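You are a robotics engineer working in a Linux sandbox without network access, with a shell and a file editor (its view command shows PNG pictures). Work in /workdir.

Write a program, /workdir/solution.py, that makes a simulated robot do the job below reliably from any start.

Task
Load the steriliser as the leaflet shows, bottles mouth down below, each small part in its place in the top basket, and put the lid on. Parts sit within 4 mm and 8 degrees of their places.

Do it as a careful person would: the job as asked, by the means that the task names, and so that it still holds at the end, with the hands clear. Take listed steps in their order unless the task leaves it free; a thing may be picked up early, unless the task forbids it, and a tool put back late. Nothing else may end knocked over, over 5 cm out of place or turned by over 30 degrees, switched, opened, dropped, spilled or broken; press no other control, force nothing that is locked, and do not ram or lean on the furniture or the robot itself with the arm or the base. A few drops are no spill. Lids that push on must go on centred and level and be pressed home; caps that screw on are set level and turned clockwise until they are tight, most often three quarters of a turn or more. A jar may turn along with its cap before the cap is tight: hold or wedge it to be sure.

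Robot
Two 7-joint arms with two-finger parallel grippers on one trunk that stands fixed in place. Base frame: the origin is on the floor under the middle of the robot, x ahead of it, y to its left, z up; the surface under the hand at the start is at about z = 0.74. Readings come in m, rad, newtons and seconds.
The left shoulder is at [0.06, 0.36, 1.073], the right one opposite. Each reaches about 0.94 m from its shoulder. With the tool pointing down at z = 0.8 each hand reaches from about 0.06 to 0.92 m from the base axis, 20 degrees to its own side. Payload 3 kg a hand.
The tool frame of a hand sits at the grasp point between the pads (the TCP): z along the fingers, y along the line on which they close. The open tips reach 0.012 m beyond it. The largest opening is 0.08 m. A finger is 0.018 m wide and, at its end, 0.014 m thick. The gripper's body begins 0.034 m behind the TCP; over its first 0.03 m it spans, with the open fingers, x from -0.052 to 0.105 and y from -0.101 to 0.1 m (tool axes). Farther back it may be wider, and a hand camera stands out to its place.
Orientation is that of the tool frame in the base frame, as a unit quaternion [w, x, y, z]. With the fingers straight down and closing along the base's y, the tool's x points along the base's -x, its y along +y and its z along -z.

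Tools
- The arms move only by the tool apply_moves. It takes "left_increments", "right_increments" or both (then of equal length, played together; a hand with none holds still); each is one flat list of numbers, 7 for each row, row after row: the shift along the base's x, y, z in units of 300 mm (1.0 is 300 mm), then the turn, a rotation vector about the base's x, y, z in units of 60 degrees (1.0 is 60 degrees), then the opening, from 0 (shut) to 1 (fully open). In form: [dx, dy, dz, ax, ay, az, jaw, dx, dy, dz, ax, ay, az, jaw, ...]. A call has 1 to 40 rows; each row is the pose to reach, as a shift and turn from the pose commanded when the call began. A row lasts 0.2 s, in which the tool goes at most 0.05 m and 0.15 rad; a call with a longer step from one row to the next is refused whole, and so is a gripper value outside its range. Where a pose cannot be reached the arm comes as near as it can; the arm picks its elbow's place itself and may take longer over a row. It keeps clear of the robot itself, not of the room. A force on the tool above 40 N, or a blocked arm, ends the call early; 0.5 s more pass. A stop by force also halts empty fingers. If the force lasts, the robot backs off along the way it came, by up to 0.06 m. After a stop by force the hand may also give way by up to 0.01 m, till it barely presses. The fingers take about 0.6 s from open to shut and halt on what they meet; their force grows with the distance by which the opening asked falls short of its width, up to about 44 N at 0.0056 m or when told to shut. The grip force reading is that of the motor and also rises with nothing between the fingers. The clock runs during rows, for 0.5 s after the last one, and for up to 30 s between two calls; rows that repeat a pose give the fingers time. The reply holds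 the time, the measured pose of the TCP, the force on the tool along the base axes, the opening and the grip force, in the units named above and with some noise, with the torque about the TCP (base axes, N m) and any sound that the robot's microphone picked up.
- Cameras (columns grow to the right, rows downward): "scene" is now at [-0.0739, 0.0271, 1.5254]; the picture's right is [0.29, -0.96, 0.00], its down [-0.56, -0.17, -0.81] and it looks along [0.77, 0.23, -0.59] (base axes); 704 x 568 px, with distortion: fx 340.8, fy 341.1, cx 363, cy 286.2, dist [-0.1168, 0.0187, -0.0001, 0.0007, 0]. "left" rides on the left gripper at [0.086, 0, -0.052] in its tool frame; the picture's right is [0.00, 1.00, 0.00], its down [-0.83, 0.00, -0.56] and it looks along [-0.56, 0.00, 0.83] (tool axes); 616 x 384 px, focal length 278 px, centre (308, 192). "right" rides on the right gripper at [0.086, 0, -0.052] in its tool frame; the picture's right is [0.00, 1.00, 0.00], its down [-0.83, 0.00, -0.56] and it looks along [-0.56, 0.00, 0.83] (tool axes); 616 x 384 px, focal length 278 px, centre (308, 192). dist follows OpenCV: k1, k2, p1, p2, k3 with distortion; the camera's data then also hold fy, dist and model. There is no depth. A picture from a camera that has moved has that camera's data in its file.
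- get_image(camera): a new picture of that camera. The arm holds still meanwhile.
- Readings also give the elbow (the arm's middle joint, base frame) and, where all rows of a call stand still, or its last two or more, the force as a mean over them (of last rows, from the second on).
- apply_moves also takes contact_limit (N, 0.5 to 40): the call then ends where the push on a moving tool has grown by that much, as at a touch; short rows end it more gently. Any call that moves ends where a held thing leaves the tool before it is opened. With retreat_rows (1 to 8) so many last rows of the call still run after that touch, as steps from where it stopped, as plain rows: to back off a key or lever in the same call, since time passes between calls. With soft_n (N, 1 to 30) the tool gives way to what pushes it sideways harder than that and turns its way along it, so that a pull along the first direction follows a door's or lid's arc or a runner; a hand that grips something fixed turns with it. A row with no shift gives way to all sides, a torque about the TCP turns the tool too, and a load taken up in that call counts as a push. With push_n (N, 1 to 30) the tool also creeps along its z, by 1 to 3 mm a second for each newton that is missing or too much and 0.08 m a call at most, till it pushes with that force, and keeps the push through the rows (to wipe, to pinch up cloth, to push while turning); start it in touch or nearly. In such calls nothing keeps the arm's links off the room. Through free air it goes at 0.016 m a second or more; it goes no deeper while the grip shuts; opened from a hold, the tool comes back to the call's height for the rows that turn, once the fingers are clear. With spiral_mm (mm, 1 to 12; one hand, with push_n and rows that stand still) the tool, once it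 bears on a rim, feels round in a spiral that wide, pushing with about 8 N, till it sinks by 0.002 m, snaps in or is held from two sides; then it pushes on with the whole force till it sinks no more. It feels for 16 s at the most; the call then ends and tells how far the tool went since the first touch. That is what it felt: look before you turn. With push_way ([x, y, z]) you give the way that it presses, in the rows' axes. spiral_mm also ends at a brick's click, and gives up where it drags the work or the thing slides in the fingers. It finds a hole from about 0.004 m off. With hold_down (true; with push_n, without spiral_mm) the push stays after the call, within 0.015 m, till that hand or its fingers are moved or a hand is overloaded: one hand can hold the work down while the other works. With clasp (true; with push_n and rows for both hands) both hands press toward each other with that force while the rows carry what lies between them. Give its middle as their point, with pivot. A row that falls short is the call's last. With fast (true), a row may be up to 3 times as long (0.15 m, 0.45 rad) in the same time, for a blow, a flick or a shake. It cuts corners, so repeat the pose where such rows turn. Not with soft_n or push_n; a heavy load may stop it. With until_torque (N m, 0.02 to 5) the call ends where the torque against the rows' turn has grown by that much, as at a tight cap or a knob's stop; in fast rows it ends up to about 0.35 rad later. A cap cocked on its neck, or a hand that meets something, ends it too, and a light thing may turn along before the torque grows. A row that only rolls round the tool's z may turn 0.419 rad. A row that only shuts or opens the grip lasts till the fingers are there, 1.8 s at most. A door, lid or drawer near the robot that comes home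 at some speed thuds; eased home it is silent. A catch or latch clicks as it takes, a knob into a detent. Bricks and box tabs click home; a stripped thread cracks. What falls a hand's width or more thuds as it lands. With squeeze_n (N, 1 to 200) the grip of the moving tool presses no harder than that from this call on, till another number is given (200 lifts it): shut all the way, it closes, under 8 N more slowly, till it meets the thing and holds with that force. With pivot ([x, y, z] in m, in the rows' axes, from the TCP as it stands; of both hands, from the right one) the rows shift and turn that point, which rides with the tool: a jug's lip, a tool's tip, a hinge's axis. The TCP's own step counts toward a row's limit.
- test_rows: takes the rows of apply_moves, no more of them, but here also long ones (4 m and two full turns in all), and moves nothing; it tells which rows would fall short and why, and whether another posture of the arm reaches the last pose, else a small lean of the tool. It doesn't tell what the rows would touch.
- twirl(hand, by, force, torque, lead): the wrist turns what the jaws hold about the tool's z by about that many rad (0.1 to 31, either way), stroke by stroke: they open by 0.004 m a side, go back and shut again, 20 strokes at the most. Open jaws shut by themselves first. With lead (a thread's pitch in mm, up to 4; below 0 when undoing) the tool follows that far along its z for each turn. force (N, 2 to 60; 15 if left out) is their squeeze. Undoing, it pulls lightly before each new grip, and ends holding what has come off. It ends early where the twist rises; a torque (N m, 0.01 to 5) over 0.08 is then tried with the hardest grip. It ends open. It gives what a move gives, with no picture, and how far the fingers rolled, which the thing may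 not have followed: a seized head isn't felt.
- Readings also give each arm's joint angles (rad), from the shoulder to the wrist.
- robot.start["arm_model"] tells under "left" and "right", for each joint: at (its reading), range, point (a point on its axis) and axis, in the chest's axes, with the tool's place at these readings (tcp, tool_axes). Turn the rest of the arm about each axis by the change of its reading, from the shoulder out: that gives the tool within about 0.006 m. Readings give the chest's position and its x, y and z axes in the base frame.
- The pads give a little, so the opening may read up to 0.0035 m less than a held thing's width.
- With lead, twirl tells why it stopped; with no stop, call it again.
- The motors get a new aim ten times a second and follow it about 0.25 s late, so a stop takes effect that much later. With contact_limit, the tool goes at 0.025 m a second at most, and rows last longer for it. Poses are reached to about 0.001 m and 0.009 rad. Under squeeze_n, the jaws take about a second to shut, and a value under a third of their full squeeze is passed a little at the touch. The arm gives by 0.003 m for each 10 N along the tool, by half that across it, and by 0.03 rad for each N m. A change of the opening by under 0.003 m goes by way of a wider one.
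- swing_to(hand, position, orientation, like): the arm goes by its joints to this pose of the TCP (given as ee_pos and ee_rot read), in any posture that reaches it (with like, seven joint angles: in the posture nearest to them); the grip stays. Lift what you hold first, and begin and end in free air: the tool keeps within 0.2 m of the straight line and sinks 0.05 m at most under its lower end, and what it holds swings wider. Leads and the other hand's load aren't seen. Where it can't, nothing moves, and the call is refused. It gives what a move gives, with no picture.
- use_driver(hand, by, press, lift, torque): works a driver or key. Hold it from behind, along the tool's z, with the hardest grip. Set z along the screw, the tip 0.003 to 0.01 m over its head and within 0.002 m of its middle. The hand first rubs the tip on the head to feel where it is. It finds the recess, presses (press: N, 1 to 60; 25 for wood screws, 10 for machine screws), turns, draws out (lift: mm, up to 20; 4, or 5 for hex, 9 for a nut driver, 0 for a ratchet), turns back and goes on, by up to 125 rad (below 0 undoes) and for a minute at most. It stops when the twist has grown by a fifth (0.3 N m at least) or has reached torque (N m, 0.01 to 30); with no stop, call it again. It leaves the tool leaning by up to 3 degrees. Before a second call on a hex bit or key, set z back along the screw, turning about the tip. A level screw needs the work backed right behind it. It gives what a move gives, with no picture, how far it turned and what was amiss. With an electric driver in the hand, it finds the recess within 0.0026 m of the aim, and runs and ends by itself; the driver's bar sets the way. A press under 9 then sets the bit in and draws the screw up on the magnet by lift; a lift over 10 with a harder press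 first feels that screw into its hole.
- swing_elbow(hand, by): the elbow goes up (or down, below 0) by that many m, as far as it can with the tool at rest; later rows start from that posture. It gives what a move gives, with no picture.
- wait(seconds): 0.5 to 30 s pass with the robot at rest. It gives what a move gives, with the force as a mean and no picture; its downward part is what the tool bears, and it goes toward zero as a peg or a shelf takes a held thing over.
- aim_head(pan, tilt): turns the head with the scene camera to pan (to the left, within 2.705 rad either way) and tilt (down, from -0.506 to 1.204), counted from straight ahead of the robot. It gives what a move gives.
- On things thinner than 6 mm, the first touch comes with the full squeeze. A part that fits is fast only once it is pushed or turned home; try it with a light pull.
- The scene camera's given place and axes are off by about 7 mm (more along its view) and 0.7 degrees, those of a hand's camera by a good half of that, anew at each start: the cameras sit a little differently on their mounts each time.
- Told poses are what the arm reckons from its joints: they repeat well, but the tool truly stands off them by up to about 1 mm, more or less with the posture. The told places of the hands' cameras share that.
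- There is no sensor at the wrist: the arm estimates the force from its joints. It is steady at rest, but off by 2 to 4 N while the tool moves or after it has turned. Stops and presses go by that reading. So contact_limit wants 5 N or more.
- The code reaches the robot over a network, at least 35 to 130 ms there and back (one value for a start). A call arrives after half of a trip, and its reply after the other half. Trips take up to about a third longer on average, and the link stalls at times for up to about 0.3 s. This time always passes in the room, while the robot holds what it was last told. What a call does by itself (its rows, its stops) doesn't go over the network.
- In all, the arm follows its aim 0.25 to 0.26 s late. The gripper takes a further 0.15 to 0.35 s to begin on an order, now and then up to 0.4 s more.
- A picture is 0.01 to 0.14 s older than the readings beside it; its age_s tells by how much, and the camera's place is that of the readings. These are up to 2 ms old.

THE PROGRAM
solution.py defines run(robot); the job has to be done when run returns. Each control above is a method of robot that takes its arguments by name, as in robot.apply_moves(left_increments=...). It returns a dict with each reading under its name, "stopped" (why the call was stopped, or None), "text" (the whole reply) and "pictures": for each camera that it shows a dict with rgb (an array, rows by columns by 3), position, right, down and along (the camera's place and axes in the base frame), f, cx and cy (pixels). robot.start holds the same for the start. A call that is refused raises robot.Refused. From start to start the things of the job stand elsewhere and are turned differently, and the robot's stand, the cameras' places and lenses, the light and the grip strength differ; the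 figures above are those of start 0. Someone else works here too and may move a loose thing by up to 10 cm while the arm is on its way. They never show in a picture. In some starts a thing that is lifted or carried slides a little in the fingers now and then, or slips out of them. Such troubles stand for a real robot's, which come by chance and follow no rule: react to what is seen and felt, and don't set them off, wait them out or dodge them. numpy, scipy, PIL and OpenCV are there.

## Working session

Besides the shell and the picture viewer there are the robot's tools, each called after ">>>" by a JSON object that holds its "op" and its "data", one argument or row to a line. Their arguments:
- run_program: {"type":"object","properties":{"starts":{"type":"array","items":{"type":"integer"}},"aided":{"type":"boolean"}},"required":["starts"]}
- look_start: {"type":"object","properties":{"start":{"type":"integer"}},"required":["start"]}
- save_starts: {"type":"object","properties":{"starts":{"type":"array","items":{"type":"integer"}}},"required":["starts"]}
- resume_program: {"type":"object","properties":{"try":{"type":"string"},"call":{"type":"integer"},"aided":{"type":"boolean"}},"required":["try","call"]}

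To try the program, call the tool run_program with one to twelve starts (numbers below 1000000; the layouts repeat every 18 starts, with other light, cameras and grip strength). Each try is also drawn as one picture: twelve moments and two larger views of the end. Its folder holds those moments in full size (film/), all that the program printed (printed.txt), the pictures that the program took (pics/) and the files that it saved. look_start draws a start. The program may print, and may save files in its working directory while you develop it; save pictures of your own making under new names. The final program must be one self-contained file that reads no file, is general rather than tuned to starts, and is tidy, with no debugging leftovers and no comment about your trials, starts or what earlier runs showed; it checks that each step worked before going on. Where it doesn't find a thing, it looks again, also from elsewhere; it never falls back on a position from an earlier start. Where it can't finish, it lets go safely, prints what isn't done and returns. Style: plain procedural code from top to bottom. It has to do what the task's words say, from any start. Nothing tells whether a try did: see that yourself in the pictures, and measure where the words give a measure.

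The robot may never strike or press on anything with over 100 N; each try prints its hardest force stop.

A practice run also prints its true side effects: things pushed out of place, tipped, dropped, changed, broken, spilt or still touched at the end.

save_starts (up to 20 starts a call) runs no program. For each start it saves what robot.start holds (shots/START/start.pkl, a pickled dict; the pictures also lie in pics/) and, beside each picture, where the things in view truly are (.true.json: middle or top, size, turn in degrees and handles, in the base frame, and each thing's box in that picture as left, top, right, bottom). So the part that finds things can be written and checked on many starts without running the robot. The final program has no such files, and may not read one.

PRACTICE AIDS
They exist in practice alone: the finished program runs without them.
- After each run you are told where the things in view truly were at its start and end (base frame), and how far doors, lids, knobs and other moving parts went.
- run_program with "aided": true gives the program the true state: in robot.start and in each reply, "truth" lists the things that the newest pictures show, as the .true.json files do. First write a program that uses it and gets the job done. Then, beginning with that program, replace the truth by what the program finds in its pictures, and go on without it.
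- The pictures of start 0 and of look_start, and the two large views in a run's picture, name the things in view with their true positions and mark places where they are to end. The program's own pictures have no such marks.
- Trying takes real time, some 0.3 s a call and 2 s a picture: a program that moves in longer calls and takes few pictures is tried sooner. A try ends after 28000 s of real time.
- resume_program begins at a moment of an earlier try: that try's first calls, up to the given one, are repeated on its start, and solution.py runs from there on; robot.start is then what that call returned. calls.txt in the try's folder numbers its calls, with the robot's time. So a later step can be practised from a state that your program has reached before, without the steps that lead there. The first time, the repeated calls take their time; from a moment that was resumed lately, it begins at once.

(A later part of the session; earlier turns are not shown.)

```bash
cd /workdir && cat src/e_find.py src/f_plan.py
```

```text
# ------------------------------------------------------------------------------------------------------ finding

# Stretches of the table to look over, one after the other, for a thing that is not where it was last.
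AREAS = np.array([(x, y, TABLE) for x in (400, 660, 840) for y in (-330, -110, 170, 470)], float)


def known(job, kind):
    return [thing for thing in job.things if thing.kind == kind]


def find_large(job, thing, pictures, centre):
    """Looks for the mat, the base, the basket or the lid: flat on the table, or on top of what it belongs on."""
    places = np.r_[centre[:2], TABLE] + grid(200, 200)
    searches = [(places, ON_TABLE)]
    if thing.kind in SEATS and not known(job, SEATS[thing.kind][0])[0].lost:
        searches.append((seat_pos(seats(job, thing.kind)[0]) + np.outer((0, 12, 24), UP), LOOSE))
    before = thing.pos, thing.rot
    for (places, freedom), picture in product(searches, pictures):
        starts = [new_thing(thing.kind, place, turn('z', yaw)) for place in places for yaw in range(-180, 0, 6)]
        ranked = best_shifts(starts, [picture], grid(104, 8), 5)[:3]
        guesses = [guess for score, guess in ranked if score > max(0.3, 0.87 * ranked[0][0])]
        score = fit_best(job, thing, guesses, [picture], freedom, (14, 10, 7, 4, 2.5, 2)) if guesses else 0
        if score > SEEN - 0.05 and in_view(job, thing, [picture]):
            fit(job, [thing], pictures, freedom)
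            thing.lost, thing.on = False, None
            return
    relocate(job, thing, *before)


def find_leaflet(job, pictures):
    """The leaflet leans behind the base, and only has to be kept clear of."""
    base = known(job, 'base')[0]
    starts = [new_thing('leaflet', (850, base.pos[1], TABLE + 3), turn('xz', (61, yaw))) for yaw in range(-105, -74, 3)]
    shifts = grid(120, 6)
    scores = np.array([match(start, pictures, [visible_edges(job, start, picture) for picture in pictures], shifts, 5)
                       for start in starts])
    start, shift = np.unravel_index(scores.argmax(), scores.shape)
    job.things.append(new_thing('leaflet', starts[start].pos + shifts[shift], starts[start].rot))


def apart(job, part):
    """Whether the part is clear of all others that are accounted for."""
    return all(np.linalg.norm(middle(part) - middle(other)) > 20
               for other in job.things if other.kind in PARTS and other is not part and not other.lost)


def find_on_mat(job, kind, pictures):
    """Finds those parts of this kind that stand upright on the mat."""
    mat = known(job, 'mat')[0]
    starts = [new_thing(kind, mat.pos + shift + 4.2 * UP, mat.rot) for shift in grid(150, 50)]
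    guesses = [guess for _, guess in best_shifts(starts, pictures, grid(25, 2.5), 2.5)[:20]]
    for part in known(job, kind):
        while part.lost and guesses:
            guess = guesses.pop(0)
            if apart(job, guess):
                part.lost = fit_best(job, part, [guess], pictures, ON_TABLE, (4, 2.5, 2)) < SEEN or not apart(job, part)
                part.on = mat


def unexplained(job, picture, colour):
    """From 0 to 1 for each pixel: whether it has this colour, which no known thing accounts for."""
    tint = np.exp(-(picture.mismatch[colour] / 0.14) ** 2) * picture.free
    for thing in job.things:
        for shape in SHAPES[thing.kind]:
            if shape.colour == colour and not thing.lost:
                spots = np.clip(project(picture, thing.pos + shape.skin[::5] @ thing.rot.T), -3000, 3000)
                cv2.fillConvexPoly(tint, cv2.convexHull(spots.astype(np.int32)), 0)
    return cv2.GaussianBlur(tint, (0, 0), 2.5)


def sightings(job, kind, pictures, centre):
    """Points on the table, the mat or a tray over which the pictures show a blob of this kind's colour."""
    surfaces = relief(thing for thing in job.things if thing.kind not in PARTS and not thing.lost)
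    surfaces = cv2.morphologyEx(cv2.dilate(surfaces, disc(2)), cv2.MORPH_OPEN, disc(22))
    spots = centre + grid(320, 6)
    spots[:, 2] = surfaces[cells(spots)]
    circle = np.array([(np.cos(angle), np.sin(angle)) for angle in np.arange(8) * np.pi / 4])
    scores = np.zeros(len(spots))
    for colour in {shape.colour for shape in SHAPES[kind]}:
        blobs = 0
        for picture in pictures:
            tint, around = unexplained(job, picture, colour), (circle @ picture.axes[:, :2].T)[:, None]
            inner, outer = (pixel(tint, project(picture, spots + 20 * UP + radius * around)) for radius in (11, 38))
            blobs += np.maximum(inner.mean(0) - np.median(outer, axis=0), 0) / len(pictures)
        scores = np.maximum(scores, blobs)
    found = []
    while len(found) < 6 and scores.max() > 0.05:
        found.append(spots[scores.argmax()])
        scores[np.linalg.norm(spots - found[-1], axis=1) < 32] = 0
    return found


def find_part(job, part, pictures, centre):
    """Looks for a part that may have come to rest anywhere and any way up."""
    spins = [turn('zyz', (heading(part) - way, slant, way)) for slant in range(0, 181, 15)
             for way in np.linspace(0, 360, max(1, round(24 * np.sin(np.radians(slant)))), endpoint=False)]
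    step = HEIGHTS[part.kind] / 30 + 1.5
    shifts = np.concatenate([grid(5 * step, step) + height * UP for height in (0, 8, 16)])
    best = 0, part.pos, part.rot
    for spot in sightings(job, part.kind, pictures, centre):
        starts = [new_thing(part.kind, spot, rot) for rot in spins]
        for start in starts:
            start.pos = start.pos + spot - np.r_[middle(start)[:2], skin(start)[:, 2].min()]
        guesses = [guess for _, guess in best_shifts(starts, pictures, shifts, 3)[:10]]
        score = fit_best(job, part, guesses, pictures, LOOSE, (7, 5, 4, 2.5, 2))
        if score > best[0] and apart(job, part) and skin(part)[:, 2].min() > TABLE - 5:
            best = score, part.pos, part.rot
        if best[0] > SURE:
            break
    part.lost, part.on = best[0] < SEEN + 0.05, None
    relocate(job, part, *best[1:])


def uncovered(job):
    """The things that can be checked: all but the leaflet and what the basket or the lid closes in."""
    closed = [thing.on.kind for thing in job.things if thing.kind not in PARTS and thing.on and not thing.lost]
    return [thing for thing in job.things if thing.kind != 'leaflet' and thing.kind not in closed
            and not (thing.kind in PARTS and thing.on and thing.on.kind in closed)]


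def look_over(job, target):
    """Looks at the target from three sides, checks the things near it, and seeks the lost ones there."""
    hand, side = ('left', -1) if target[1] > 0 else ('right', 1)
    pictures = views(job, hand, [(target, side * yaw) for yaw in (170, 60, -50)])
    for small, find in ((False, find_large), (True, find_part)) if pictures else ():
        for thing in uncovered(job):
            near = np.linalg.norm((thing.pos - target)[:2]) < (170 if small else 250)
            if (thing.kind in PARTS) == small and near and in_view(job, thing, pictures):
                on_mat = thing.on and thing.on.kind == 'mat'
                freedom = ON_TABLE if thing.kind in ('mat', 'base') else STANDING if on_mat else LOOSE
                thing.lost = not track(job, thing, pictures, freedom) or small and not apart(job, thing)
        for thing in job.things:
            if (thing.kind in PARTS) == small and thing.lost:
                find(job, thing, pictures, target)


def take_stock(job):
    """Seeks each lost thing where it was last, and then all over the table."""
    for thing in job.things:
        if thing.lost:
            areas = AREAS[np.argsort(np.linalg.norm((AREAS - thing.pos)[:, :2], axis=1))]
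            for target in [np.r_[thing.pos[:2], min(thing.pos[2], TABLE + 100)], *areas]:
                look_over(job, target)
                if not thing.lost:
                    return take_stock(job)
            raise GiveUp(f'a {thing.kind} is nowhere to be seen')


def survey(job):
    """Finds all things, and from the same pictures how each camera sits on its hand."""
    pictures = {}
    for hand, pose in (('left', PARKED['left'] + (40, 0, 0, 0, 0)), ('right', PARKED['right'] + (40, 230, 0, 0, 0))):
        move(job, hand, [raised(job.pose[hand], max(0, 1050 - job.pose[hand][2])), pose], WIDEST)
        pictures[hand] = [photograph(job, hand)]
    sides = {'mat': ('right', -280), 'base': ('right', 0), 'basket': ('left', 400), 'lid': ('left', 400)}
    job.things = [new_thing(kind, (720, y, TABLE), np.eye(3), lost=True) for kind, (_, y) in sides.items()]
    for thing in job.things:
        find_large(job, thing, pictures[sides[thing.kind][0]], thing.pos)
    take_stock(job)
    mat, base, basket, lid = job.things
    job.sill_end = mat.pos[1] + 200

    rim = base.pos + 80 * UP
    pictures['right'] += views(job, 'right', [(rim, 30), (mat.pos, -60), (mat.pos, 70), (mat.pos, 180)])
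    pictures['left'] += views(job, 'left', [((lid.pos + basket.pos) / 2, -10), (basket.pos, 50), (basket.pos, -170),
                                            (rim, -70)])
    for hand, things in (('left', [basket, base]), ('right', [mat, base])):
        fit(job, things, pictures[hand], ON_TABLE, (12, 8, 5), calibrate=True)
        fit(job, things, pictures[hand], ON_TABLE, calibrate=True)
    fit(job, [lid], pictures['left'], ON_TABLE, (10, 6, 4, 2))
    find_leaflet(job, pictures['left'] + pictures['right'])

    parts = [new_thing(kind, mat.pos, mat.rot, lost=True) for kind, count in PARTS.items() for _ in range(count)]
    job.things += parts
    for kind in ('bottle', 'hood', 'ring', 'teat', 'soother'):
        find_on_mat(job, kind, pictures['right'])
    fit(job, [part for part in parts if not part.lost] + [base], pictures['right'], ON_TABLE, calibrate=True)
    take_stock(job)


# ----------------------------------------------------------------------------------------------------- planning

# For each kind, in the leaflet's order: what it goes on, and where its foot belongs in that thing's frame.
SEATS = {
    'bottle': ('base', [(u, v, 45.5) for u, v in mirrored(72, 40)]),
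    'basket': ('base', [(0, 0, 149.5)]),
    'ring': ('basket', [(u, v, 3.8) for u, v in mirrored(52, 0) + mirrored(0, 56)]),
    'teat': ('basket', [(u, v, 3.8) for u, v in mirrored(52, 56)]),
    'soother': ('basket', [(u, v, 5) for u, v in mirrored(104, 0)]),
    'hood': ('basket', [(u, v, 3.8) for u, v in mirrored(104, 56)]),
    'lid': ('basket', [(0, 0, 24.5)]),
}

# tips: heights on the upright thing that the fingertips come down to, the surest first; fallen: the same for a fallen
# one; spare: how much higher they may stay; drop: how far above its seat it may be let go; play: room at each pad
# before they shut; squeeze, press: newtons in the grip and on the seat.
GRIPS = {kind: SimpleNamespace(tips=tips, fallen=fallen, spare=spare, drop=drop, play=play, squeeze=squeeze, press=press)
         for kind, tips, fallen, spare, drop, play, squeeze, press in (
             ('bottle', (75,), (76, 50, 20), 9, 6, 5, 22, 7), ('basket', (34,), (34,), 2, 0, 9, 25, 12),
             ('ring', (2.5,), (1,), 4, 6, 4, 18, 7), ('teat', (4.5, 22), (4.5, 22, -8), 2, 7, 4, 15, 7),
             ('soother', (31.5,), (19, 31.5, 2), 0, 10, 5, 18, 7), ('hood', (10,), (10, 0, 20), 10, 14, 4, 18, 7),
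             ('lid', (42,), (42,), 4, 0, 8, 35, 20))}
YAWS, TILTS = np.arange(-240.0, 241, 10), np.arange(-45.0, 51, 5)
TABLE_TILTS = (-30, 45)    # the most that the hand can lean with its fingers down at the table


def seats(job, kind):
    """The places for this kind, as (the thing that has them, the spot in its frame)."""
    owner = known(job, SEATS[kind][0])[0]
    return [(owner, np.array(spot, float)) for spot in SEATS[kind][1]]


def seat_pos(seat):
    return seat[0].pos + seat[0].rot @ seat[1]


def seated(thing, seat):
    offset = middle(thing) - seat_pos(seat) - HEIGHTS[thing.kind] / 2 * UP
    if thing.lost or thing.hand or np.linalg.norm(offset[:2]) > 3.7:
        return False
    if thing.kind in PARTS:
        return abs(offset[2]) < 3 and lean(thing) < 7
    highest_corner = offset[2] + abs(thing.rot[2, :2]) @ TRAY
    return highest_corner < 3 and abs(wrap(heading(thing) - heading(seat[0]), 180)) < 2


def free_seats(job, kinds):
    """The (kind, seat) pairs still to be filled, in order, and the seats of each kind from the farthest on."""
    return [(kind, seat) for kind in kinds
            for seat in sorted(seats(job, kind), key=lambda seat: -np.linalg.norm(seat_pos(seat) - SHOULDERS['right']))
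            if not any(seated(thing, seat) for thing in known(job, kind))]


def misfit_cost(kind, angle):
    """What it costs to put a thing down turned by this angle from the way that the leaflet shows."""
    cost = {'basket': np.inf, 'lid': np.inf, 'soother': 80}.get(kind, 0)
    return np.where(abs(wrap(angle, 180)) < 1, 0, cost)


def grasp_poses(foot, axis, tip, yaws, tilts):
    """Poses in which the pads are on the axis of a thing, with the fingertips' last corner at the height `tip` on it."""
    poses = np.stack(np.broadcast_arrays(0.0, 0.0, 0.0, yaws, tilts), axis=-1).reshape(-1, 5)
    along = tool_axes(poses)[..., 2]
    height = tip + 5.5 * abs(along @ axis) + 9 * np.linalg.norm(np.cross(along, axis), axis=1)
    poses[:, :3] = foot + height[:, None] * axis - 6 * along
    return poses


def clearance_maps(job, target=None):
    return [height_map(job, margin, target) for margin in (2, 4, 8)]


def pose_costs(job, hand, poses, rise, opening, maps, lifts):
    """For each lift of each pose: its cost in nearness to things and to the arm's limits; infinite if it is unusable."""
    costs = np.full((len(lifts), len(poses)), np.inf)
    usable = np.flatnonzero(strain(hand, poses) >= 0)
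    for height in (0, rise + 12):
        usable = usable[attainable(job, hand, raised(poses[usable], height))] if len(usable) else usable
    points = hand_points(opening)
    for heights, cost, gap in zip(maps, (30, 10, 0), (0.5, 1, 1.4)):
        if len(usable):
            clear = gaps(hand, poses[usable], points, heights) + lifts[:, None] > gap
            costs[:, usable] = np.where(clear, cost, costs[:, usable])
            usable = usable[clear[-1]]
    for pose in job.failed[hand]:
        costs += 50 * (np.linalg.norm(poses - pose, axis=1) < 28)
    costs += np.clip(25 - np.minimum(strain(hand, poses), strain(hand, raised(poses, rise))), 0, 25)
    costs += 100 * np.maximum(0.35 - wrist_bend(hand, poses), 0)
    return costs + 0.5 * abs(poses[:, 4]) + 0.2 * np.maximum(-poses[:, 4], 0)


def rise_over(thing, pose):
    """How far above this grasp the hand waits, with the fingertips clear of the thing."""
    return skin(thing)[:, 2].max() + 28 - pose[2]


def rise_at(seat):
    """How far above its seat a thing waits, clear of the whole of what it goes into."""
    return skin(seat[0])[:, 2].max() + 12 - seat_pos(seat)[2]


def breadth(kind, tip):
    """The width of an upright thing between pads that come down to this height on it."""
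    points = SKINS[kind]
    return 2 * np.linalg.norm(points[points[:, 2] > tip, :2], axis=1).max()


def seating_costs(job, hand, thing, tip, seat):
    """For each lift, tilt and yaw of a grasp on the upright thing: the cost of the best way to seat it from there."""
    grip, offset = GRIPS[thing.kind], wrap(heading(seat[0]) - heading(thing), 10)
    poses = grasp_poses(seat_pos(seat), UP, tip, YAWS + offset, TILTS[:, None])
    costs = pose_costs(job, hand, poses, rise_at(seat) + grip.spare + 6, breadth(thing.kind, tip) + 2 * grip.play,
                       clearance_maps(job), np.arange(grip.spare + grip.drop + 1) - 0.3)
    costs = np.min([costs[drop:drop + grip.spare + 1] + 2 * drop for drop in range(grip.drop + 1)], axis=0)
    change = YAWS + offset - YAWS[:, None]
    turning = 0.1 * abs(change) + misfit_cost(thing.kind, heading(thing) + change - heading(seat[0]))
    return (costs.reshape(-1, len(TILTS), 1, len(YAWS)) + turning).min(-1)


def cheapest_grasp(job, hand, thing, tip, costs, lifts, widths):
    """The plan with the least of these costs, which run over lifts, tilts and yaws."""
    costs = costs + 3 * lifts[:, None, None] + 0.05 * abs(YAWS - job.pose[hand][3])
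    lift, tilt, yaw = np.unravel_index(costs.argmin(), costs.shape)
    return SimpleNamespace(cost=costs.min(), hand=hand, thing=thing, tip=tip, lift=lifts[lift], tilt=TILTS[tilt],
                           yaw=YAWS[yaw], width=np.broadcast_to(widths, len(YAWS))[yaw])


def plan_upright(job, hand, things, tip, seat):
    """Plans for grasping each of these upright things: so as to reach the seat, or without one just to move it."""
    grip, width = GRIPS[things[0].kind], breadth(things[0].kind, tip)
    lifts, plans, seating = np.arange(grip.spare + 1), [], {}
    for thing in things:
        facing = round(heading(thing)) if misfit_cost(thing.kind, 90) else 0
        if facing not in seating:
            seating[facing] = seating_costs(job, hand, thing, tip, seat) if seat else 0
        poses = grasp_poses(thing.pos, thing.rot[:, 2], tip, YAWS, TILTS[:, None])
        costs = pose_costs(job, hand, poses, rise_over(thing, poses[0]), width + 2 * grip.play,
                           clearance_maps(job, thing), lifts).reshape(-1, len(TILTS), len(YAWS))
        costs += seating[facing] + 40 * grip.tips.index(tip)
        if thing.kind not in PARTS:    # a low camera comes close to a broad thing, and sees little of its rim
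            costs += 3 * np.maximum(-TILTS[:, None], 0)
        plans.append(cheapest_grasp(job, hand, thing, tip, costs, lifts, width))
    return plans


def plan_fallen(job, hand, thing, tip):
    """The plan for grasping a fallen thing: across its axis if there is room, and so that the hand can right it."""
    grip, axis, maps = GRIPS[thing.kind], thing.rot[:, 2], clearance_maps(job, thing)
    lifts, costs, widths = np.arange(-4, 8), [], []
    for yaw in YAWS:
        poses = grasp_poses(thing.pos, axis, tip, yaw, TILTS)
        seen = axis @ tool_axes(poses)
        points = (skin(thing) - poses[TILTS == 0, :3]) @ tool_axes(poses[TILTS == 0])[0]
        widths.append(2 * abs(points[abs(points[:, 0]) < 9, 1]).max())
        opening = widths[-1] + 2 * grip.play
        cost = pose_costs(job, hand, poses, rise_over(thing, poses[0]), min(opening, WIDEST), maps, lifts)
        upright_at = np.degrees(np.arctan2(seen[:, 0], -seen[:, 2]))
        left_over = abs(upright_at - np.clip(upright_at, *TABLE_TILTS)) + 0.2 * abs(upright_at)
        askew = np.arcsin(abs(seen[:, 1]))
        costs.append(cost + left_over + 90 * np.sin(2 * askew) + 60 * askew + (np.inf if opening > WIDEST else 0))
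    return cheapest_grasp(job, hand, thing, tip, np.stack(costs, axis=-1) + 40 * grip.fallen.index(tip), lifts, widths)


def upright(thing):
    return lean(thing) < (15 if thing.kind in PARTS else 30)


def plan_pick(job, kind, seat):
    """Which thing to take next, with which hand and how. Strays go first, as they may lie in the way of the others."""
    waiting = [thing for thing in known(job, kind) if not any(seated(thing, place) for place in seats(job, kind))]
    strays = [thing for thing in waiting if not upright(thing) or thing.pos[2] > TABLE + 30]
    hands = ('right', 'left') if kind in PARTS else ('left', 'right')
    for things, goal, hand in product((strays, waiting), (seat, None), hands):
        standing = [thing for thing in things if upright(thing)]
        plans = [plan for tip in GRIPS[kind].tips if standing for plan in plan_upright(job, hand, standing, tip, goal)]
        plans += [plan_fallen(job, hand, thing, tip) for thing, tip in product(things, GRIPS[kind].fallen)
                  if goal is None and not upright(thing)]
        plans = [plan for plan in plans if np.isfinite(plan.cost)]
        if plans:
            return min(plans, key=lambda plan: plan.cost)
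    raise GiveUp(f'no hand can get hold of a {kind}')


def put_poses(job, hand, place, yaws, tilts):
    """Poses in which the thing in this hand has its foot over the place and its lowest point level with it."""
    thing, offset, rot = job.held[hand]
    poses = np.stack(np.broadcast_arrays(0.0, 0.0, 0.0, yaws, tilts), axis=-1).reshape(-1, 5)
    axes, points = tool_axes(poses), SKINS[thing.kind][::7]
    poses[:, :3] = place - axes @ offset
    poses[:, 2] += points[:, 2].min() - (axes[:, 2] @ rot @ points.T).min(1)
    return poses


def upright_tilt(job, hand):
    """The tilt at which the thing in this hand is upright."""
    axis = job.held[hand][2][:, 2]
    return np.degrees(np.arctan2(axis[0], -axis[2]))


def release_opening(job, hand):
    return min(job.width[hand] + 1 + 2 * GRIPS[job.held[hand][0].kind].play, WIDEST)


def plan_seating(job, hand, seat):
    """The pose in which the held thing is on its seat, and how far above that it has to be let go; or None."""
    thing, _, rot = job.held[hand]
    tilt, small = upright_tilt(job, hand), thing.kind in PARTS
    long_side = tool_axes((0, 0, 0, 0, tilt)) @ rot[:, 0]
    square = heading(seat[0]) - np.degrees(np.arctan2(long_side[1], long_side[0]))
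    slants, drops = np.arange(-6, 7, 2) if small else np.zeros(1), np.arange(GRIPS[thing.kind].drop + 3 * small + 1)
    poses = put_poses(job, hand, seat_pos(seat), YAWS + wrap(square, 10), tilt + slants[:, None])
    costs = pose_costs(job, hand, poses, rise_at(seat), release_opening(job, hand), clearance_maps(job), drops)
    costs += 2 * drops[:, None] + 7 * abs(poses[:, 4] - tilt) + 0.1 * abs(poses[:, 3] - job.pose[hand][3])
    costs += misfit_cost(thing.kind, poses[:, 3] - square)
    drop, best = np.unravel_index(costs.argmin(), costs.shape)
    return (poses[best], drops[drop]) if np.isfinite(costs.min()) and abs(rot[1, 2]) < 0.15 else None


def plan_setting_down(job, hand):
    """(Pose, floor height) pairs, the best first, for standing the held thing on the mat or on the table before it."""
    thing, _, rot = job.held[hand]
    mat, maps, surroundings = known(job, 'mat')[0], clearance_maps(job), height_map(job, 40)
    places = [mat.pos + (-290, along, 0) for along in (0, 120, 240, 360, 600)]
    places += [mat.pos + mat.rot @ (u, v, 4) for u, v in product((-80, 0, 80), (-45, 0, 45))]
    options = []
    for place in places:
        poses = put_poses(job, hand, place, YAWS[::3], TILTS[:, None])
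        costs = pose_costs(job, hand, poses, 50, min(job.width[hand] + 24, WIDEST), maps, np.array([3]))[0]
        costs += 2 * np.degrees(np.arccos(np.clip(tool_axes(poses)[:, 2] @ rot[:, 2], -1, 1)))
        costs += 0.1 * abs(poses[:, 3] - job.pose[hand][3]) + 0.1 * np.linalg.norm(place - (650, -250, TABLE))
        costs[gaps(hand, poses, load_points(job, hand), surroundings) < -4] = np.inf
        options += [(costs.min(), poses[costs.argmin()], place[2])] if np.isfinite(costs.min()) else []
    return [option[1:] for option in sorted(options, key=lambda option: option[0])]
```

```bash
cd /workdir && cat src/g_job.py src/z_dev.py; cat /tmp/a.txt | tail -5
```

```text
# ------------------------------------------------------------------------------------------------------ the job

# Where else to try, along and across the steriliser, when a thing comes to rest too high on its seat.
NUDGES = np.array([(0, 0, 0), (0, 0, 0), (0, 2, 0), (0, -2, 0), (2, 0, 0), (-2, 0, 0)], float)


def take_hold(job, hand, thing):
    pos, axes = job.tool[hand]
    job.held[hand], thing.hand, thing.on = (thing, (thing.pos - pos) @ axes, axes.T @ thing.rot), hand, None


def let_go(job, hand, opening):
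    """Opens the hand. Its thing counts as lost until it has been seen again."""
    thing = job.held[hand][0]
    job.held[hand], thing.hand, thing.lost = None, None, True
    set_jaws(job, hand, opening)


def still_held(job, hand):
    """After a stop: whether the fingers still meet something when they shut."""
    set_jaws(job, hand, 0)
    return job.width[hand] > 6


def carry(job, hand, goal):
    """Takes the held thing to the goal, and tells whether it got there. A slip on the way is an upset."""
    for _ in range(3):
        path = route(job, hand, goal, job.width[hand])
        if path is None:
            break
        if move(job, hand, path) and job.width[hand] > 6:
            return True
        if not still_held(job, hand):
            kind = job.held[hand][0].kind
            let_go(job, hand, WIDEST)
            raise Upset(f'a {kind} slipped out of the fingers')
        unwind(job, hand)
    job.failed[hand].append(goal)
    return False


def pick(job, plan):
    hand, thing, grip = plan.hand, plan.thing, GRIPS[plan.thing.kind]
    opening = plan.width + 2 * grip.play

    def grasp():
        return raised(grasp_poses(thing.pos, thing.rot[:, 2], plan.tip, plan.yaw, plan.tilt)[0], plan.lift)

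    def fail(reason):
        job.failed[hand].append(grasp())
        thing.lost = True
        raise Upset(reason)

    make_room(job, hand)
    rise = rise_over(thing, grasp())
    if not travel(job, hand, raised(grasp(), rise), opening):
        fail(f'the hand did not get to a {thing.kind}')
    before = thing.pos
    if not track(job, thing, [photograph(job, hand)], STANDING) or np.linalg.norm(thing.pos - before) > 5:
        thing.lost = True
        raise Upset(f'a {thing.kind} is no longer where it was')
    move(job, hand, [raised(grasp(), rise), grasp()], contact_limit=8)
    if job.tool[hand][0][2] < grasp()[2] + 3:
        set_jaws(job, hand, 0, squeeze_n=grip.squeeze)
    narrowest = plan.width - 7 if upright(thing) else 6
    if not narrowest < job.width[hand] < opening - 3:
        set_jaws(job, hand, opening)
        move(job, hand, [raised(grasp(), rise)])
        fail(f'the fingers missed a {thing.kind}')

    pos, axes = job.tool[hand]
    across, axis = axes[:, 1], thing.rot[:, 2]
    squared = unit(axis - across * (axis @ across)) if abs(axis @ across) < 0.7 else axis
    spin = Rotation.align_vectors(squared, axis)[0].as_matrix()
    pinch = thing.pos + axis * ((pos - thing.pos) @ axis)
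    relocate(job, thing, pinch + across * ((pos - pinch) @ across) + spin @ (thing.pos - pinch), spin @ thing.rot)
    take_hold(job, hand, thing)


def aim_at_seat(job, hand, seat):
    """Brings the held thing over its seat and checks both in a picture. Returns the plan for seating it."""
    thing, owner = job.held[hand][0], seat[0]
    for _ in range(4):
        plan = plan_seating(job, hand, seat)
        if plan is None:
            break
        if not carry(job, hand, raised(plan[0], rise_at(seat))):
            continue
        pictures = [photograph(job, hand)]
        if not track(job, thing, pictures, IN_FINGERS):
            break
        take_hold(job, hand, thing)
        if in_view(job, owner, pictures) and not track(job, owner, pictures, STANDING if owner.on else ON_TABLE):
            owner.lost = True
            raise Upset(f'the {owner.kind} is no longer where it was')
        plan = plan_seating(job, hand, seat)
        if plan is not None and np.linalg.norm(plan[0][3:] - job.pose[hand][3:]) < 25:
            return plan
    job.failed[hand].append(raised(job.pose[hand], -rise_at(seat)))
    raise Upset(f'a {thing.kind} cannot be seated as it is held')


def put(job, hand, seat):
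    """Lowers the held thing onto its seat, lets go once it is down, and checks that it stays there."""
    thing, grip, rise = job.held[hand][0], GRIPS[job.held[hand][0].kind], rise_at(seat)
    for nudge in NUDGES:
        pose, drop = aim_at_seat(job, hand, seat)
        pose[:3] += seat[0].rot @ nudge
        opening = release_opening(job, hand)
        lowest = raised(pose, drop if thing.kind in PARTS else -14)
        move(job, hand, [raised(pose, rise), lowest], contact_limit=grip.press)
        if job.tool[hand][0][2] - pose[2] < max(drop, grip.drop) + 2.2 or not still_held(job, hand):
            break
        move(job, hand, [raised(pose, rise)])
    else:
        seat[0].lost = True
        raise Upset(f'a {thing.kind} does not go down onto its seat')

    low = job.pose[hand]
    clear = raised(low, rise_over(thing, low))
    let_go(job, hand, opening)
    relocate(job, thing, np.r_[thing.pos[:2], seat_pos(seat)[2]], turn('z', heading(thing)))
    thing.on = seat[0]
    for attempt in range(3):
        if attempt:    # a thing can cling to the pads, and comes off them when it is set down again
            move(job, hand, [raised(low, -1.5 * attempt)], contact_limit=7)
            set_jaws(job, hand, opening + 4 * attempt)
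        move(job, hand, [clear])
        if track(job, thing, [photograph(job, hand)], STANDING):
            thing.lost = False
            break
    if not seated(thing, seat):
        thing.lost = True
        raise Upset(f'a {thing.kind} does not show on its seat')


def set_down(job, hand, lowest):
    """Lowers the held thing until it touches, lets go and lifts the hand clear."""
    thing = job.held[hand][0]
    move(job, hand, [lowest], contact_limit=7)
    clear = raised(job.pose[hand], rise_over(thing, job.pose[hand]))
    let_go(job, hand, min(job.width[hand] + 24, WIDEST))
    move(job, hand, [raised(job.pose[hand], -1), clear])


def set_aside(job, hand):
    """Stands the held thing in a free place, from where it can be grasped anew."""
    for pose, floor in plan_setting_down(job, hand):
        if carry(job, hand, raised(pose, 40)):
            thing = job.held[hand][0]
            if track(job, thing, [photograph(job, hand)], IN_FINGERS):
                take_hold(job, hand, thing)
            return set_down(job, hand, raised(job.pose[hand], floor - 1 - skin(thing)[:, 2].min()))
    raise GiveUp('there is no room to set a thing down')


def recover(job):
    """After an upset: frees the hands and finds out where everything is."""
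    for hand in SHOULDERS:
        if job.held[hand] is not None:
            try:
                set_aside(job, hand)
            except Upset as upset:
                print('Looking again:', upset)
    take_stock(job)


def load(job, kinds):
    """Fills all seats of these kinds in order, until a look from three sides shows every one of them filled."""
    for _ in range(len(free_seats(job, kinds)) + 16):
        if not free_seats(job, kinds):
            look_over(job, seat_pos((known(job, 'base')[0], 120 * UP)))
            take_stock(job)
            if not free_seats(job, kinds):
                return
        kind, seat = free_seats(job, kinds)[0]
        plan = plan_pick(job, kind, seat)
        try:
            pick(job, plan)
            put(job, plan.hand, seat)
        except Upset as upset:
            print('Looking again:', upset)
            recover(job)
    raise GiveUp('too many steps went wrong')


def begin(robot):
    """All that is known: the things, each hand's measured and commanded pose, what it holds, and its camera."""
    job = SimpleNamespace(robot=robot, things=[], sill_end=-np.inf, tool={}, width={}, joints={}, commanded={},
                          held=dict.fromkeys(SHOULDERS), jaw=dict.fromkeys(SHOULDERS, WIDEST),
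                          pose={hand: np.zeros(5) for hand in SHOULDERS}, failed={hand: [] for hand in SHOULDERS},
                          mount={hand: np.zeros(6) for hand in SHOULDERS},
                          cast={hand: colour_cast(robot.start['pictures'][hand]['rgb']) for hand in SHOULDERS})
    take_readings(job, robot.start)
    for hand in SHOULDERS:
        adopt_reading(job, hand)
    return job


def run(robot):
    job = begin(robot)
    small_parts = ('ring', 'teat', 'soother', 'hood')
    try:
        survey(job)
        load(job, ('bottle',))
        load(job, ('bottle', 'basket'))
        load(job, small_parts)
        load(job, small_parts + ('lid',))
        print('The steriliser is loaded and its lid is on.')
    except (GiveUp, robot.Refused) as reason:
        missing = [kind for kind, _ in free_seats(job, SEATS)] if job.things else list(SEATS)
        print(f'Stopped, as {reason}. Not in place:', ', '.join(missing))
    for hand in SHOULDERS:
        if job.held[hand] is not None:
            set_down(job, hand, raised(job.pose[hand], TABLE - skin(job.held[hand][0])[:, 2].min()))
        park(job, hand)


def _watch():
    import time
    G = globals()
    def wrap_fn(name, after):
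        inner = G[name]
        def outer(*a, **k):
            t0 = time.process_time(); pre = [(x.pos, x.rot) for x in a if hasattr(x, 'rot')]
            r = inner(*a, **k)
            after(r, pre, time.process_time() - t0, *a, **k)
            return r
        G[name] = outer
    last = {}
    wrap_fn('fit_best', lambda r, pre, dt, *a, **k: last.update(score=r))
    def tr(r, pre, dt, job, t, pictures, freedom):
        d = t.pos - pre[0][0]; s = Rotation.from_matrix(t.rot @ pre[0][1].T).as_rotvec(degrees=True)
        if t.hand: d, s = d @ job.tool[t.hand][1], s @ job.tool[t.hand][1]
        print('   %s %s %.2f%s' % ('in hand' if t.hand else 'track%d' % len(pictures), t.kind, evidence(job, t, pictures) if r else last['score'], '' if r else ' UNSEEN'), d.round(1), s.round(1))
    wrap_fn('track', tr)
    wrap_fn('plan_pick', lambda p, pre, dt, job, kind, seat: print(kind, p.hand, p.thing.pos.round(), 'lean %.0f' % lean(p.thing), seat[1][:2], 'cost %.0f tip %g+%g yaw %g tilt %g w %.0f cpu %.1f' % (p.cost, p.tip, p.lift, p.yaw, p.tilt, p.width, dt)))
    wrap_fn('plan_seating', lambda p, pre, dt, job, hand, seat: last.update(seating=p))
    def lg(r, pre, dt, job, hand, opening):
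        p = last.pop('seating', None)
        if p is not None: print('   let go', (job.tool[hand][0] - p[0][:3]).round(1), 'drop', p[1], 'yaw %.0f tilt %.0f' % tuple(p[0][3:]))
        else: print('   let go at', job.pose[hand].round())
    wrap_fn('let_go', lg)
    for name in ('find_part', 'find_large'):
        wrap_fn(name, lambda r, pre, dt, job, t, *a: print('FIND', t.kind, 'lost' if t.lost else 'found', '%.2f' % last.get('score', 0), t.pos.round(1), 'lean %.0f head %.0f cpu %.0f' % (lean(t), heading(t), dt)))
    def lo(r, pre, dt, job, target):
        out = []
        for t in job.things:
            if t.kind in SEATS and t.on is not None and t.on.kind == SEATS[t.kind][0]:
                s = min(seats(job, t.kind), key=lambda s: np.linalg.norm(seat_pos(s) - t.pos)); o = middle(t) - seat_pos(s) - HEIGHTS[t.kind] / 2 * UP
                out.append('%s %.1f/%.1f/%.1f' % (t.kind[:2], np.linalg.norm(o[:2]), o[2], lean(t)))
        print('LOOK', target.round(), 'cpu %.0f' % dt, ' '.join(out))
    wrap_fn('look_over', lo)
    def sv(r, pre, dt, job):
        print('left', job.mount['left'].round(2)); print(job.mount['right'].round(2)); print('survey cpu %.0f' % dt, [(t.kind, t.pos.round(1).tolist(), round(heading(t))) for t in job.things[:5]])
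    wrap_fn('survey', sv)
    wrap_fn('begin', lambda r, *a: G.update(JOB=r))
_watch()


def _drops(seed, count, kinds):
    rng = np.random.default_rng(seed); G = globals(); inner = G['move']
    todo = {k: int(rng.integers(PARTS.get(k, 1))) for k in rng.choice(kinds, count, replace=False)}; seen = {}
    def outer(job, hand, poses, opening=None, **options):
        held = job.held[hand]
        if held is not None and not options and len(poses) > 6 and held[0].kind in todo:
            ids = seen.setdefault(held[0].kind, [])
            if id(held[0]) not in ids: ids.append(id(held[0]))
            if len(ids) - 1 == todo[held[0].kind]:
                del todo[held[0].kind]
                path = subdivide(np.r_[[job.pose[hand]], poses], 5, 90); path = path[:max(3, int(len(path) * rng.uniform(0.05, 1)))]
                inner(job, hand, path[1:]); print('DROP', held[0].kind, held[0].pos.round())
                set_jaws(job, hand, job.width[hand] + 16); set_jaws(job, hand, job.width[hand] + 12); set_jaws(job, hand, 0)
                return False
        return inner(job, hand, poses, opening, **options)
    G['move'] = outer
DROPS = (2, ('ring', 'teat', 'soother', 'hood'))


_run = run
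def run(robot):
    import pickle, traceback, time
    log = []
    if DROPS[0]: _drops(int(abs(robot.start['left_ee_pos'][0] * 1e4 + robot.start['right_ee_pos'][1] * 1e6)) + int(robot.start['pictures']['left']['rgb'].sum()), *DROPS)
    class Rec:
        start = robot.start
        Refused = robot.Refused
        def __getattr__(self, name):
            def call(**kw):
                r = getattr(robot, name)(**kw)
                slim = dict(r)
                if r.get('pictures'):
                    slim['pictures'] = {c: {**p, 'rgb': cv2.imencode('.png', p['rgb'])[1]} for c, p in r['pictures'].items()}
                log.append((name, kw, slim))
                extra = [l for l in r.get('text', '').split('\n') if not l.startswith(('stops so far', 'left_', 'right_', 'chest', 'head', 'time_s', 'left joints', 'right joints'))] if name == 'apply_moves' else [name] * (name != 'get_image')
                extra = [l for l in extra if l and 'changed by as much as was asked' not in l]
                if extra: print('  #%d' % len(log), r.get('time_s'), ' | '.join(extra)[:260])
                return r
            return call
    try:
        rec = Rec(); _run(rec)
    except Exception:
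        print(traceback.format_exc()[-1200:])
    pickle.dump((robot.start, log), open('log.pkl', 'wb'))
    print('calls', len(log), 'time', [r['time_s'] for n, k, r in log if 'time_s' in r][-1:], 'cpu %.0f' % time.process_time())
    print(' ' * 2600)
194 apply_moves
17.110 65
116 apply_moves
17.114 36
```

```bash
cd /workdir && cat dev/t25.py dev/t30.py dev/t19.py dev/fake.py; ls runs | tail; ls runs/*017* | head; ls runs/*017*/* | head -30; pgrep -af python
```

```text
from t19 import *
for r in sys.argv[1:]:
    try: print(r,len(tracks(r)),flush=True)
    except Exception as e: print(r,'ERR',e)
"""righting plans: a lying part at a set-down place, any heading -> grasp tilt, lean at release"""
from fake import *
np.set_printoptions(suppress=True,linewidth=200,precision=0)
def lay(t,place,way,slant):
    t.rot=turn('yz',(slant,way)); t.pos=np.zeros(3); t.pos=place-np.r_[middle(t)[:2],skin(t)[:,2].min()]
def step(job,t):
    plans=[plan_fallen(job,'right',t,tip) for tip in GRIPS[t.kind].fallen]; p=min(plans,key=lambda p:p.cost)
    if not np.isfinite(p.cost): return 'X',None
    g=raised(grasp_poses(t.pos,t.rot[:,2],p.tip,p.yaw,p.tilt)[0],p.lift); job.pose['right']=g; job.tool['right']=g[:3],tool_axes(g); take_hold(job,'right',t)
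    pose,fl=plan_setting_down(job,'right')[0]; _,o,r=job.held['right']; t.pos,t.rot=pose[:3]+tool_axes(pose)@o,tool_axes(pose)@r
    job.held['right']=None; t.hand=None
    return '%g>%g=%.0f@%.0f'%(p.tilt,pose[4],lean(t),pose[0]),np.r_[middle(t)[:2],fl]
W=world(int(sys.argv[1])); job=begin(Fake(pickle.load(open('/workdir/shots/0/start.pkl','rb')))); job.things=W; job.sill_end=W[0].pos[1]+200
for kind,slant in (('teat',105),('ring',107),('hood',97),('bottle',90),('ring',180)):
    t=known(job,kind)[0]; keep=t.pos,t.rot; out=[]
    for way in range(0,360,45) if slant<180 else [0]:
        lay(t,W[0].pos+(-290,120,0),way,slant); job.pose['right']=PARKED['right']; s,place=step(job,t)
        if place is not None and lean(t)>45:
            lay(t,place,np.degrees(np.arctan2(t.rot[1,2],t.rot[0,2])),min(slant,107)); s+=','+step(job,t)[0]
        out.append(s)
    t.pos,t.rot=keep; print(kind,slant,' '.join(out),flush=True)
"""replay RUN with its own solution and draw what each track call saw: t19.py RUN kind [first n]"""
from truth import *
import io,contextlib
def tracks(run):
    d=glob.glob('/workdir/runs/%03d_start%s'%(int(run.split('.')[0]),run.split('.')[1]))[0]
    if os.path.exists(d+'/tracks.pkl'): return pickle.load(open(d+'/tracks.pkl','rb'))
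    src=open(d+'/solution.py').read().split('\ndef _watch')[0]; m=types.ModuleType('old'); exec(src,m.__dict__)
    pl=Player(run); items=[]; ph=m.photograph
    def photo(job,hand): p=ph(job,hand); p.n=pl.i; return p
    def snap(job): return [(t.kind,t.pos,t.rot,t.hand,t.lost,[u is t.on for u in job.things].index(True) if t.on else None) for t in job.things]
    def hook(name):
        inner=getattr(m,name)
        def outer(job,thing,pics,arg):
            before=snap(job); r=inner(job,thing,pics,arg)
            items.append(dict(fn=name,i=[t is thing for t in job.things].index(True),kind=thing.kind,ns=[p.n for p in pics],before=before,after=snap(job),arg=arg,r=r,tool=dict(job.tool),mount=dict(job.mount))); return r
        setattr(m,name,outer)
    for name in ('track','find_part','find_large'): hook(name)
    m.photograph=photo
    with contextlib.redirect_stdout(io.StringIO()):
        try: m.run(pl)
        except End as e: print(e,file=sys.stderr)
    pickle.dump(items,open(d+'/tracks.pkl','wb')); return items
import os
_P={}
def scene(run,item,when='after'):
    if run not in _P: _P.clear(); _P[run]=pictures_of(run)
    job,out,get=_P[run]; job.mount=dict(item['mount']); job.tool=item['tool']; ns=[o[0] for o in out]
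    job.things=[new_thing(*t[:3],lost=t[4]) for t in item[when]]
    for t,s in zip(job.things,item[when]): t.hand=s[3]; t.on=None if s[5] is None else job.things[s[5]]
    return job,job.things[item['i']],[get(ns.index(n)) for n in item['ns']]
if __name__=='__main__':
    run=sys.argv[1]; I=[i for i in tracks(run) if i['kind'] in sys.argv[2].split(',')]; ims=[]
    print([(k,i['fn'][:6],i['ns'][0]) for k,i in enumerate(I)])
    for k in sys.argv[3].split(','):
        job,t,P=scene(run,I[int(k)]); print(k,show(t),'%.2f'%evidence(job,t,P))
        ims+=[draw(job,p,[t],k=1)[::-1,::-1] for p in P]
    ims+=[ims[0]*0]*(len(ims)%2)
    cv2.imwrite('/tmp/a.png',np.vstack([np.hstack(ims[i:i+2]) for i in range(0,len(ims),2)])[...,::-1])
from mod import *
import json
class Fake:
    Refused=KeyError
    def __init__(s,st):
        s.start=st; s.p={h:np.array(st[h+'_ee_pos']) for h in SHOULDERS}; s.R={h:Rotation.from_quat(st[h+'_ee_rot'],scalar_first=True) for h in SHOULDERS}; s.w={h:.08 for h in SHOULDERS}; s.rows=0; s.calls=0; s.grip=0.04
    def apply_moves(s,**kw):
        for h in SHOULDERS:
            if h+'_increments' in kw:
                r=np.array(kw[h+'_increments']).reshape(-1,7); assert len(r)<=40; s.rows+=len(r); s.calls+=1
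                P=np.r_[np.zeros((1,3)),r[:,:3]*.3]; Q=Rotation.from_rotvec(np.r_[np.zeros((1,3)),r[:,3:6]*np.pi/3])
                assert np.linalg.norm(np.diff(P,axis=0),axis=1).max()<.05 and (Q[1:]*Q[:-1].inv()).magnitude().max()<.15
                s.p[h]=s.p[h]+P[-1]; s.R[h]=Q[-1]*s.R[h]; s.w[h]=r[-1,6]*.08 or s.grip
        out={'stopped':None,'text':''}
        for h in SHOULDERS: out.update({h+'_ee_pos':s.p[h],h+'_ee_rot':s.R[h].as_quat(scalar_first=True),h+'_grip_width':s.w[h],h+'_joint angles':[0]*7})
        return out
def world(start):
    """true base and parts from the saved start; basket, lid, leaflet from a run where there is one"""
    T={}
    for c in ['scene','left','right']:
        for t in json.load(open(f'/workdir/shots/{start}/pics/000_{c}.true.json'))['things']: T[(t['name'],tuple(t['centre']))]=t
    base=[t for t in T.values() if 'base' in t['name']][0]; bot=np.array([t['centre'] for t in T.values() if 'bottle' in t['name']])*1000
    x,y=bot[:,0].mean(),bot[:,1].max(); I=turn('z',-90); b=np.array(base['centre'])*1000
    W=[new_thing('mat',(x-128,y-108,740),I),new_thing('base',(b[0],b[1],740),turn('z',base['yaw'])),new_thing('basket',(616,y+600,740),turn('z',-86)),new_thing('lid',(903.5,max(y+650,b[1]+425),740),turn('z',-100)),new_thing('leaflet',(max(b[0]+190,784),b[1]+30,743),turn('xz',(61,-90)))]
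    f=glob.glob(f'/workdir/runs/008_start{start}/checks.pkl')
    if f:
        K={t[0]:t for t in pickle.load(open(f[0],'rb'))[0][2]}
        W=[new_thing(*K[k][:3]) for k in ('mat','base','basket','lid','leaflet')]
    return W+[new_thing(k,(x-64*i,y-72*j,z),I) for i,(k,z) in enumerate((('bottle',744),('hood',744),('ring',744),('teat',744),('soother',745))) for j in range(PARTS[k])]
def dry(things,start=0,verbose=True):
    rb=Fake(pickle.load(open(f'/workdir/shots/{start}/start.pkl','rb')))
    def survey(job):
        job.things=things; job.sill_end=things[0].pos[1]+200
        for h in SHOULDERS: move(job,h,[PARKED[h]],80)
    built.survey=survey; built.photograph=lambda *a:1; built.track=lambda *a,**k:True; built.in_view=lambda *a:True
    pk=built.pick; ps=built.put; out=[]
    def pick(job,plan):
        rb.grip=plan.width/1000; out.append('%s%s %.0f t%g+%g/%g'%(plan.thing.kind[:2],'L' if plan.hand=='left' else '',plan.cost,plan.tip,plan.lift,plan.tilt)); return pk(job,plan)
    def put(job,hand,seat):
        p=plan_seating(job,hand,seat); out[-1]+=' NOSEAT' if p is None else ' d%d'%p[1] if p[1] else ''; return ps(job,hand,seat)
    built.pick=pick; built.put=put; t0=time.time(); built.run(rb); built.pick=pk; built.put=ps
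    print(start,'rows',rb.rows,'calls',rb.calls,'cpu %.0f'%(time.time()-t0),'|'.join(out),flush=True)
if __name__=='__main__':
    for s in sys.argv[1].split(','): dry(world(int(s)),int(s))
016_start33
016_start34
017_start110
017_start111
017_start112
017_start113
017_start114
017_start115
017_start116
017_start117
runs/017_start110:
calls.txt
film
film.png
log.pkl
pics
printed.txt
solution.py
tracks.pkl

runs/017_start110/calls.txt
runs/017_start110/film.png
runs/017_start110/log.pkl
runs/017_start110/printed.txt
runs/017_start110/solution.py
runs/017_start110/tracks.pkl
runs/017_start111/calls.txt
runs/017_start111/film.png
runs/017_start111/log.pkl
runs/017_start111/printed.txt
runs/017_start111/solution.py
runs/017_start112/calls.txt
runs/017_start112/film.png
runs/017_start112/log.pkl
runs/017_start112/printed.txt
runs/017_start112/solution.py
runs/017_start113/calls.txt
runs/017_start113/film.png
runs/017_start113/log.pkl
runs/017_start113/printed.txt
runs/017_start113/solution.py
runs/017_start114/calls.txt
runs/017_start114/film.png
runs/017_start114/log.pkl
runs/017_start114/printed.txt
runs/017_start114/solution.py
runs/017_start114/tracks.pkl
runs/017_start115/calls.txt
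runs/017_start115/film.png
runs/017_start115/log.pkl
```

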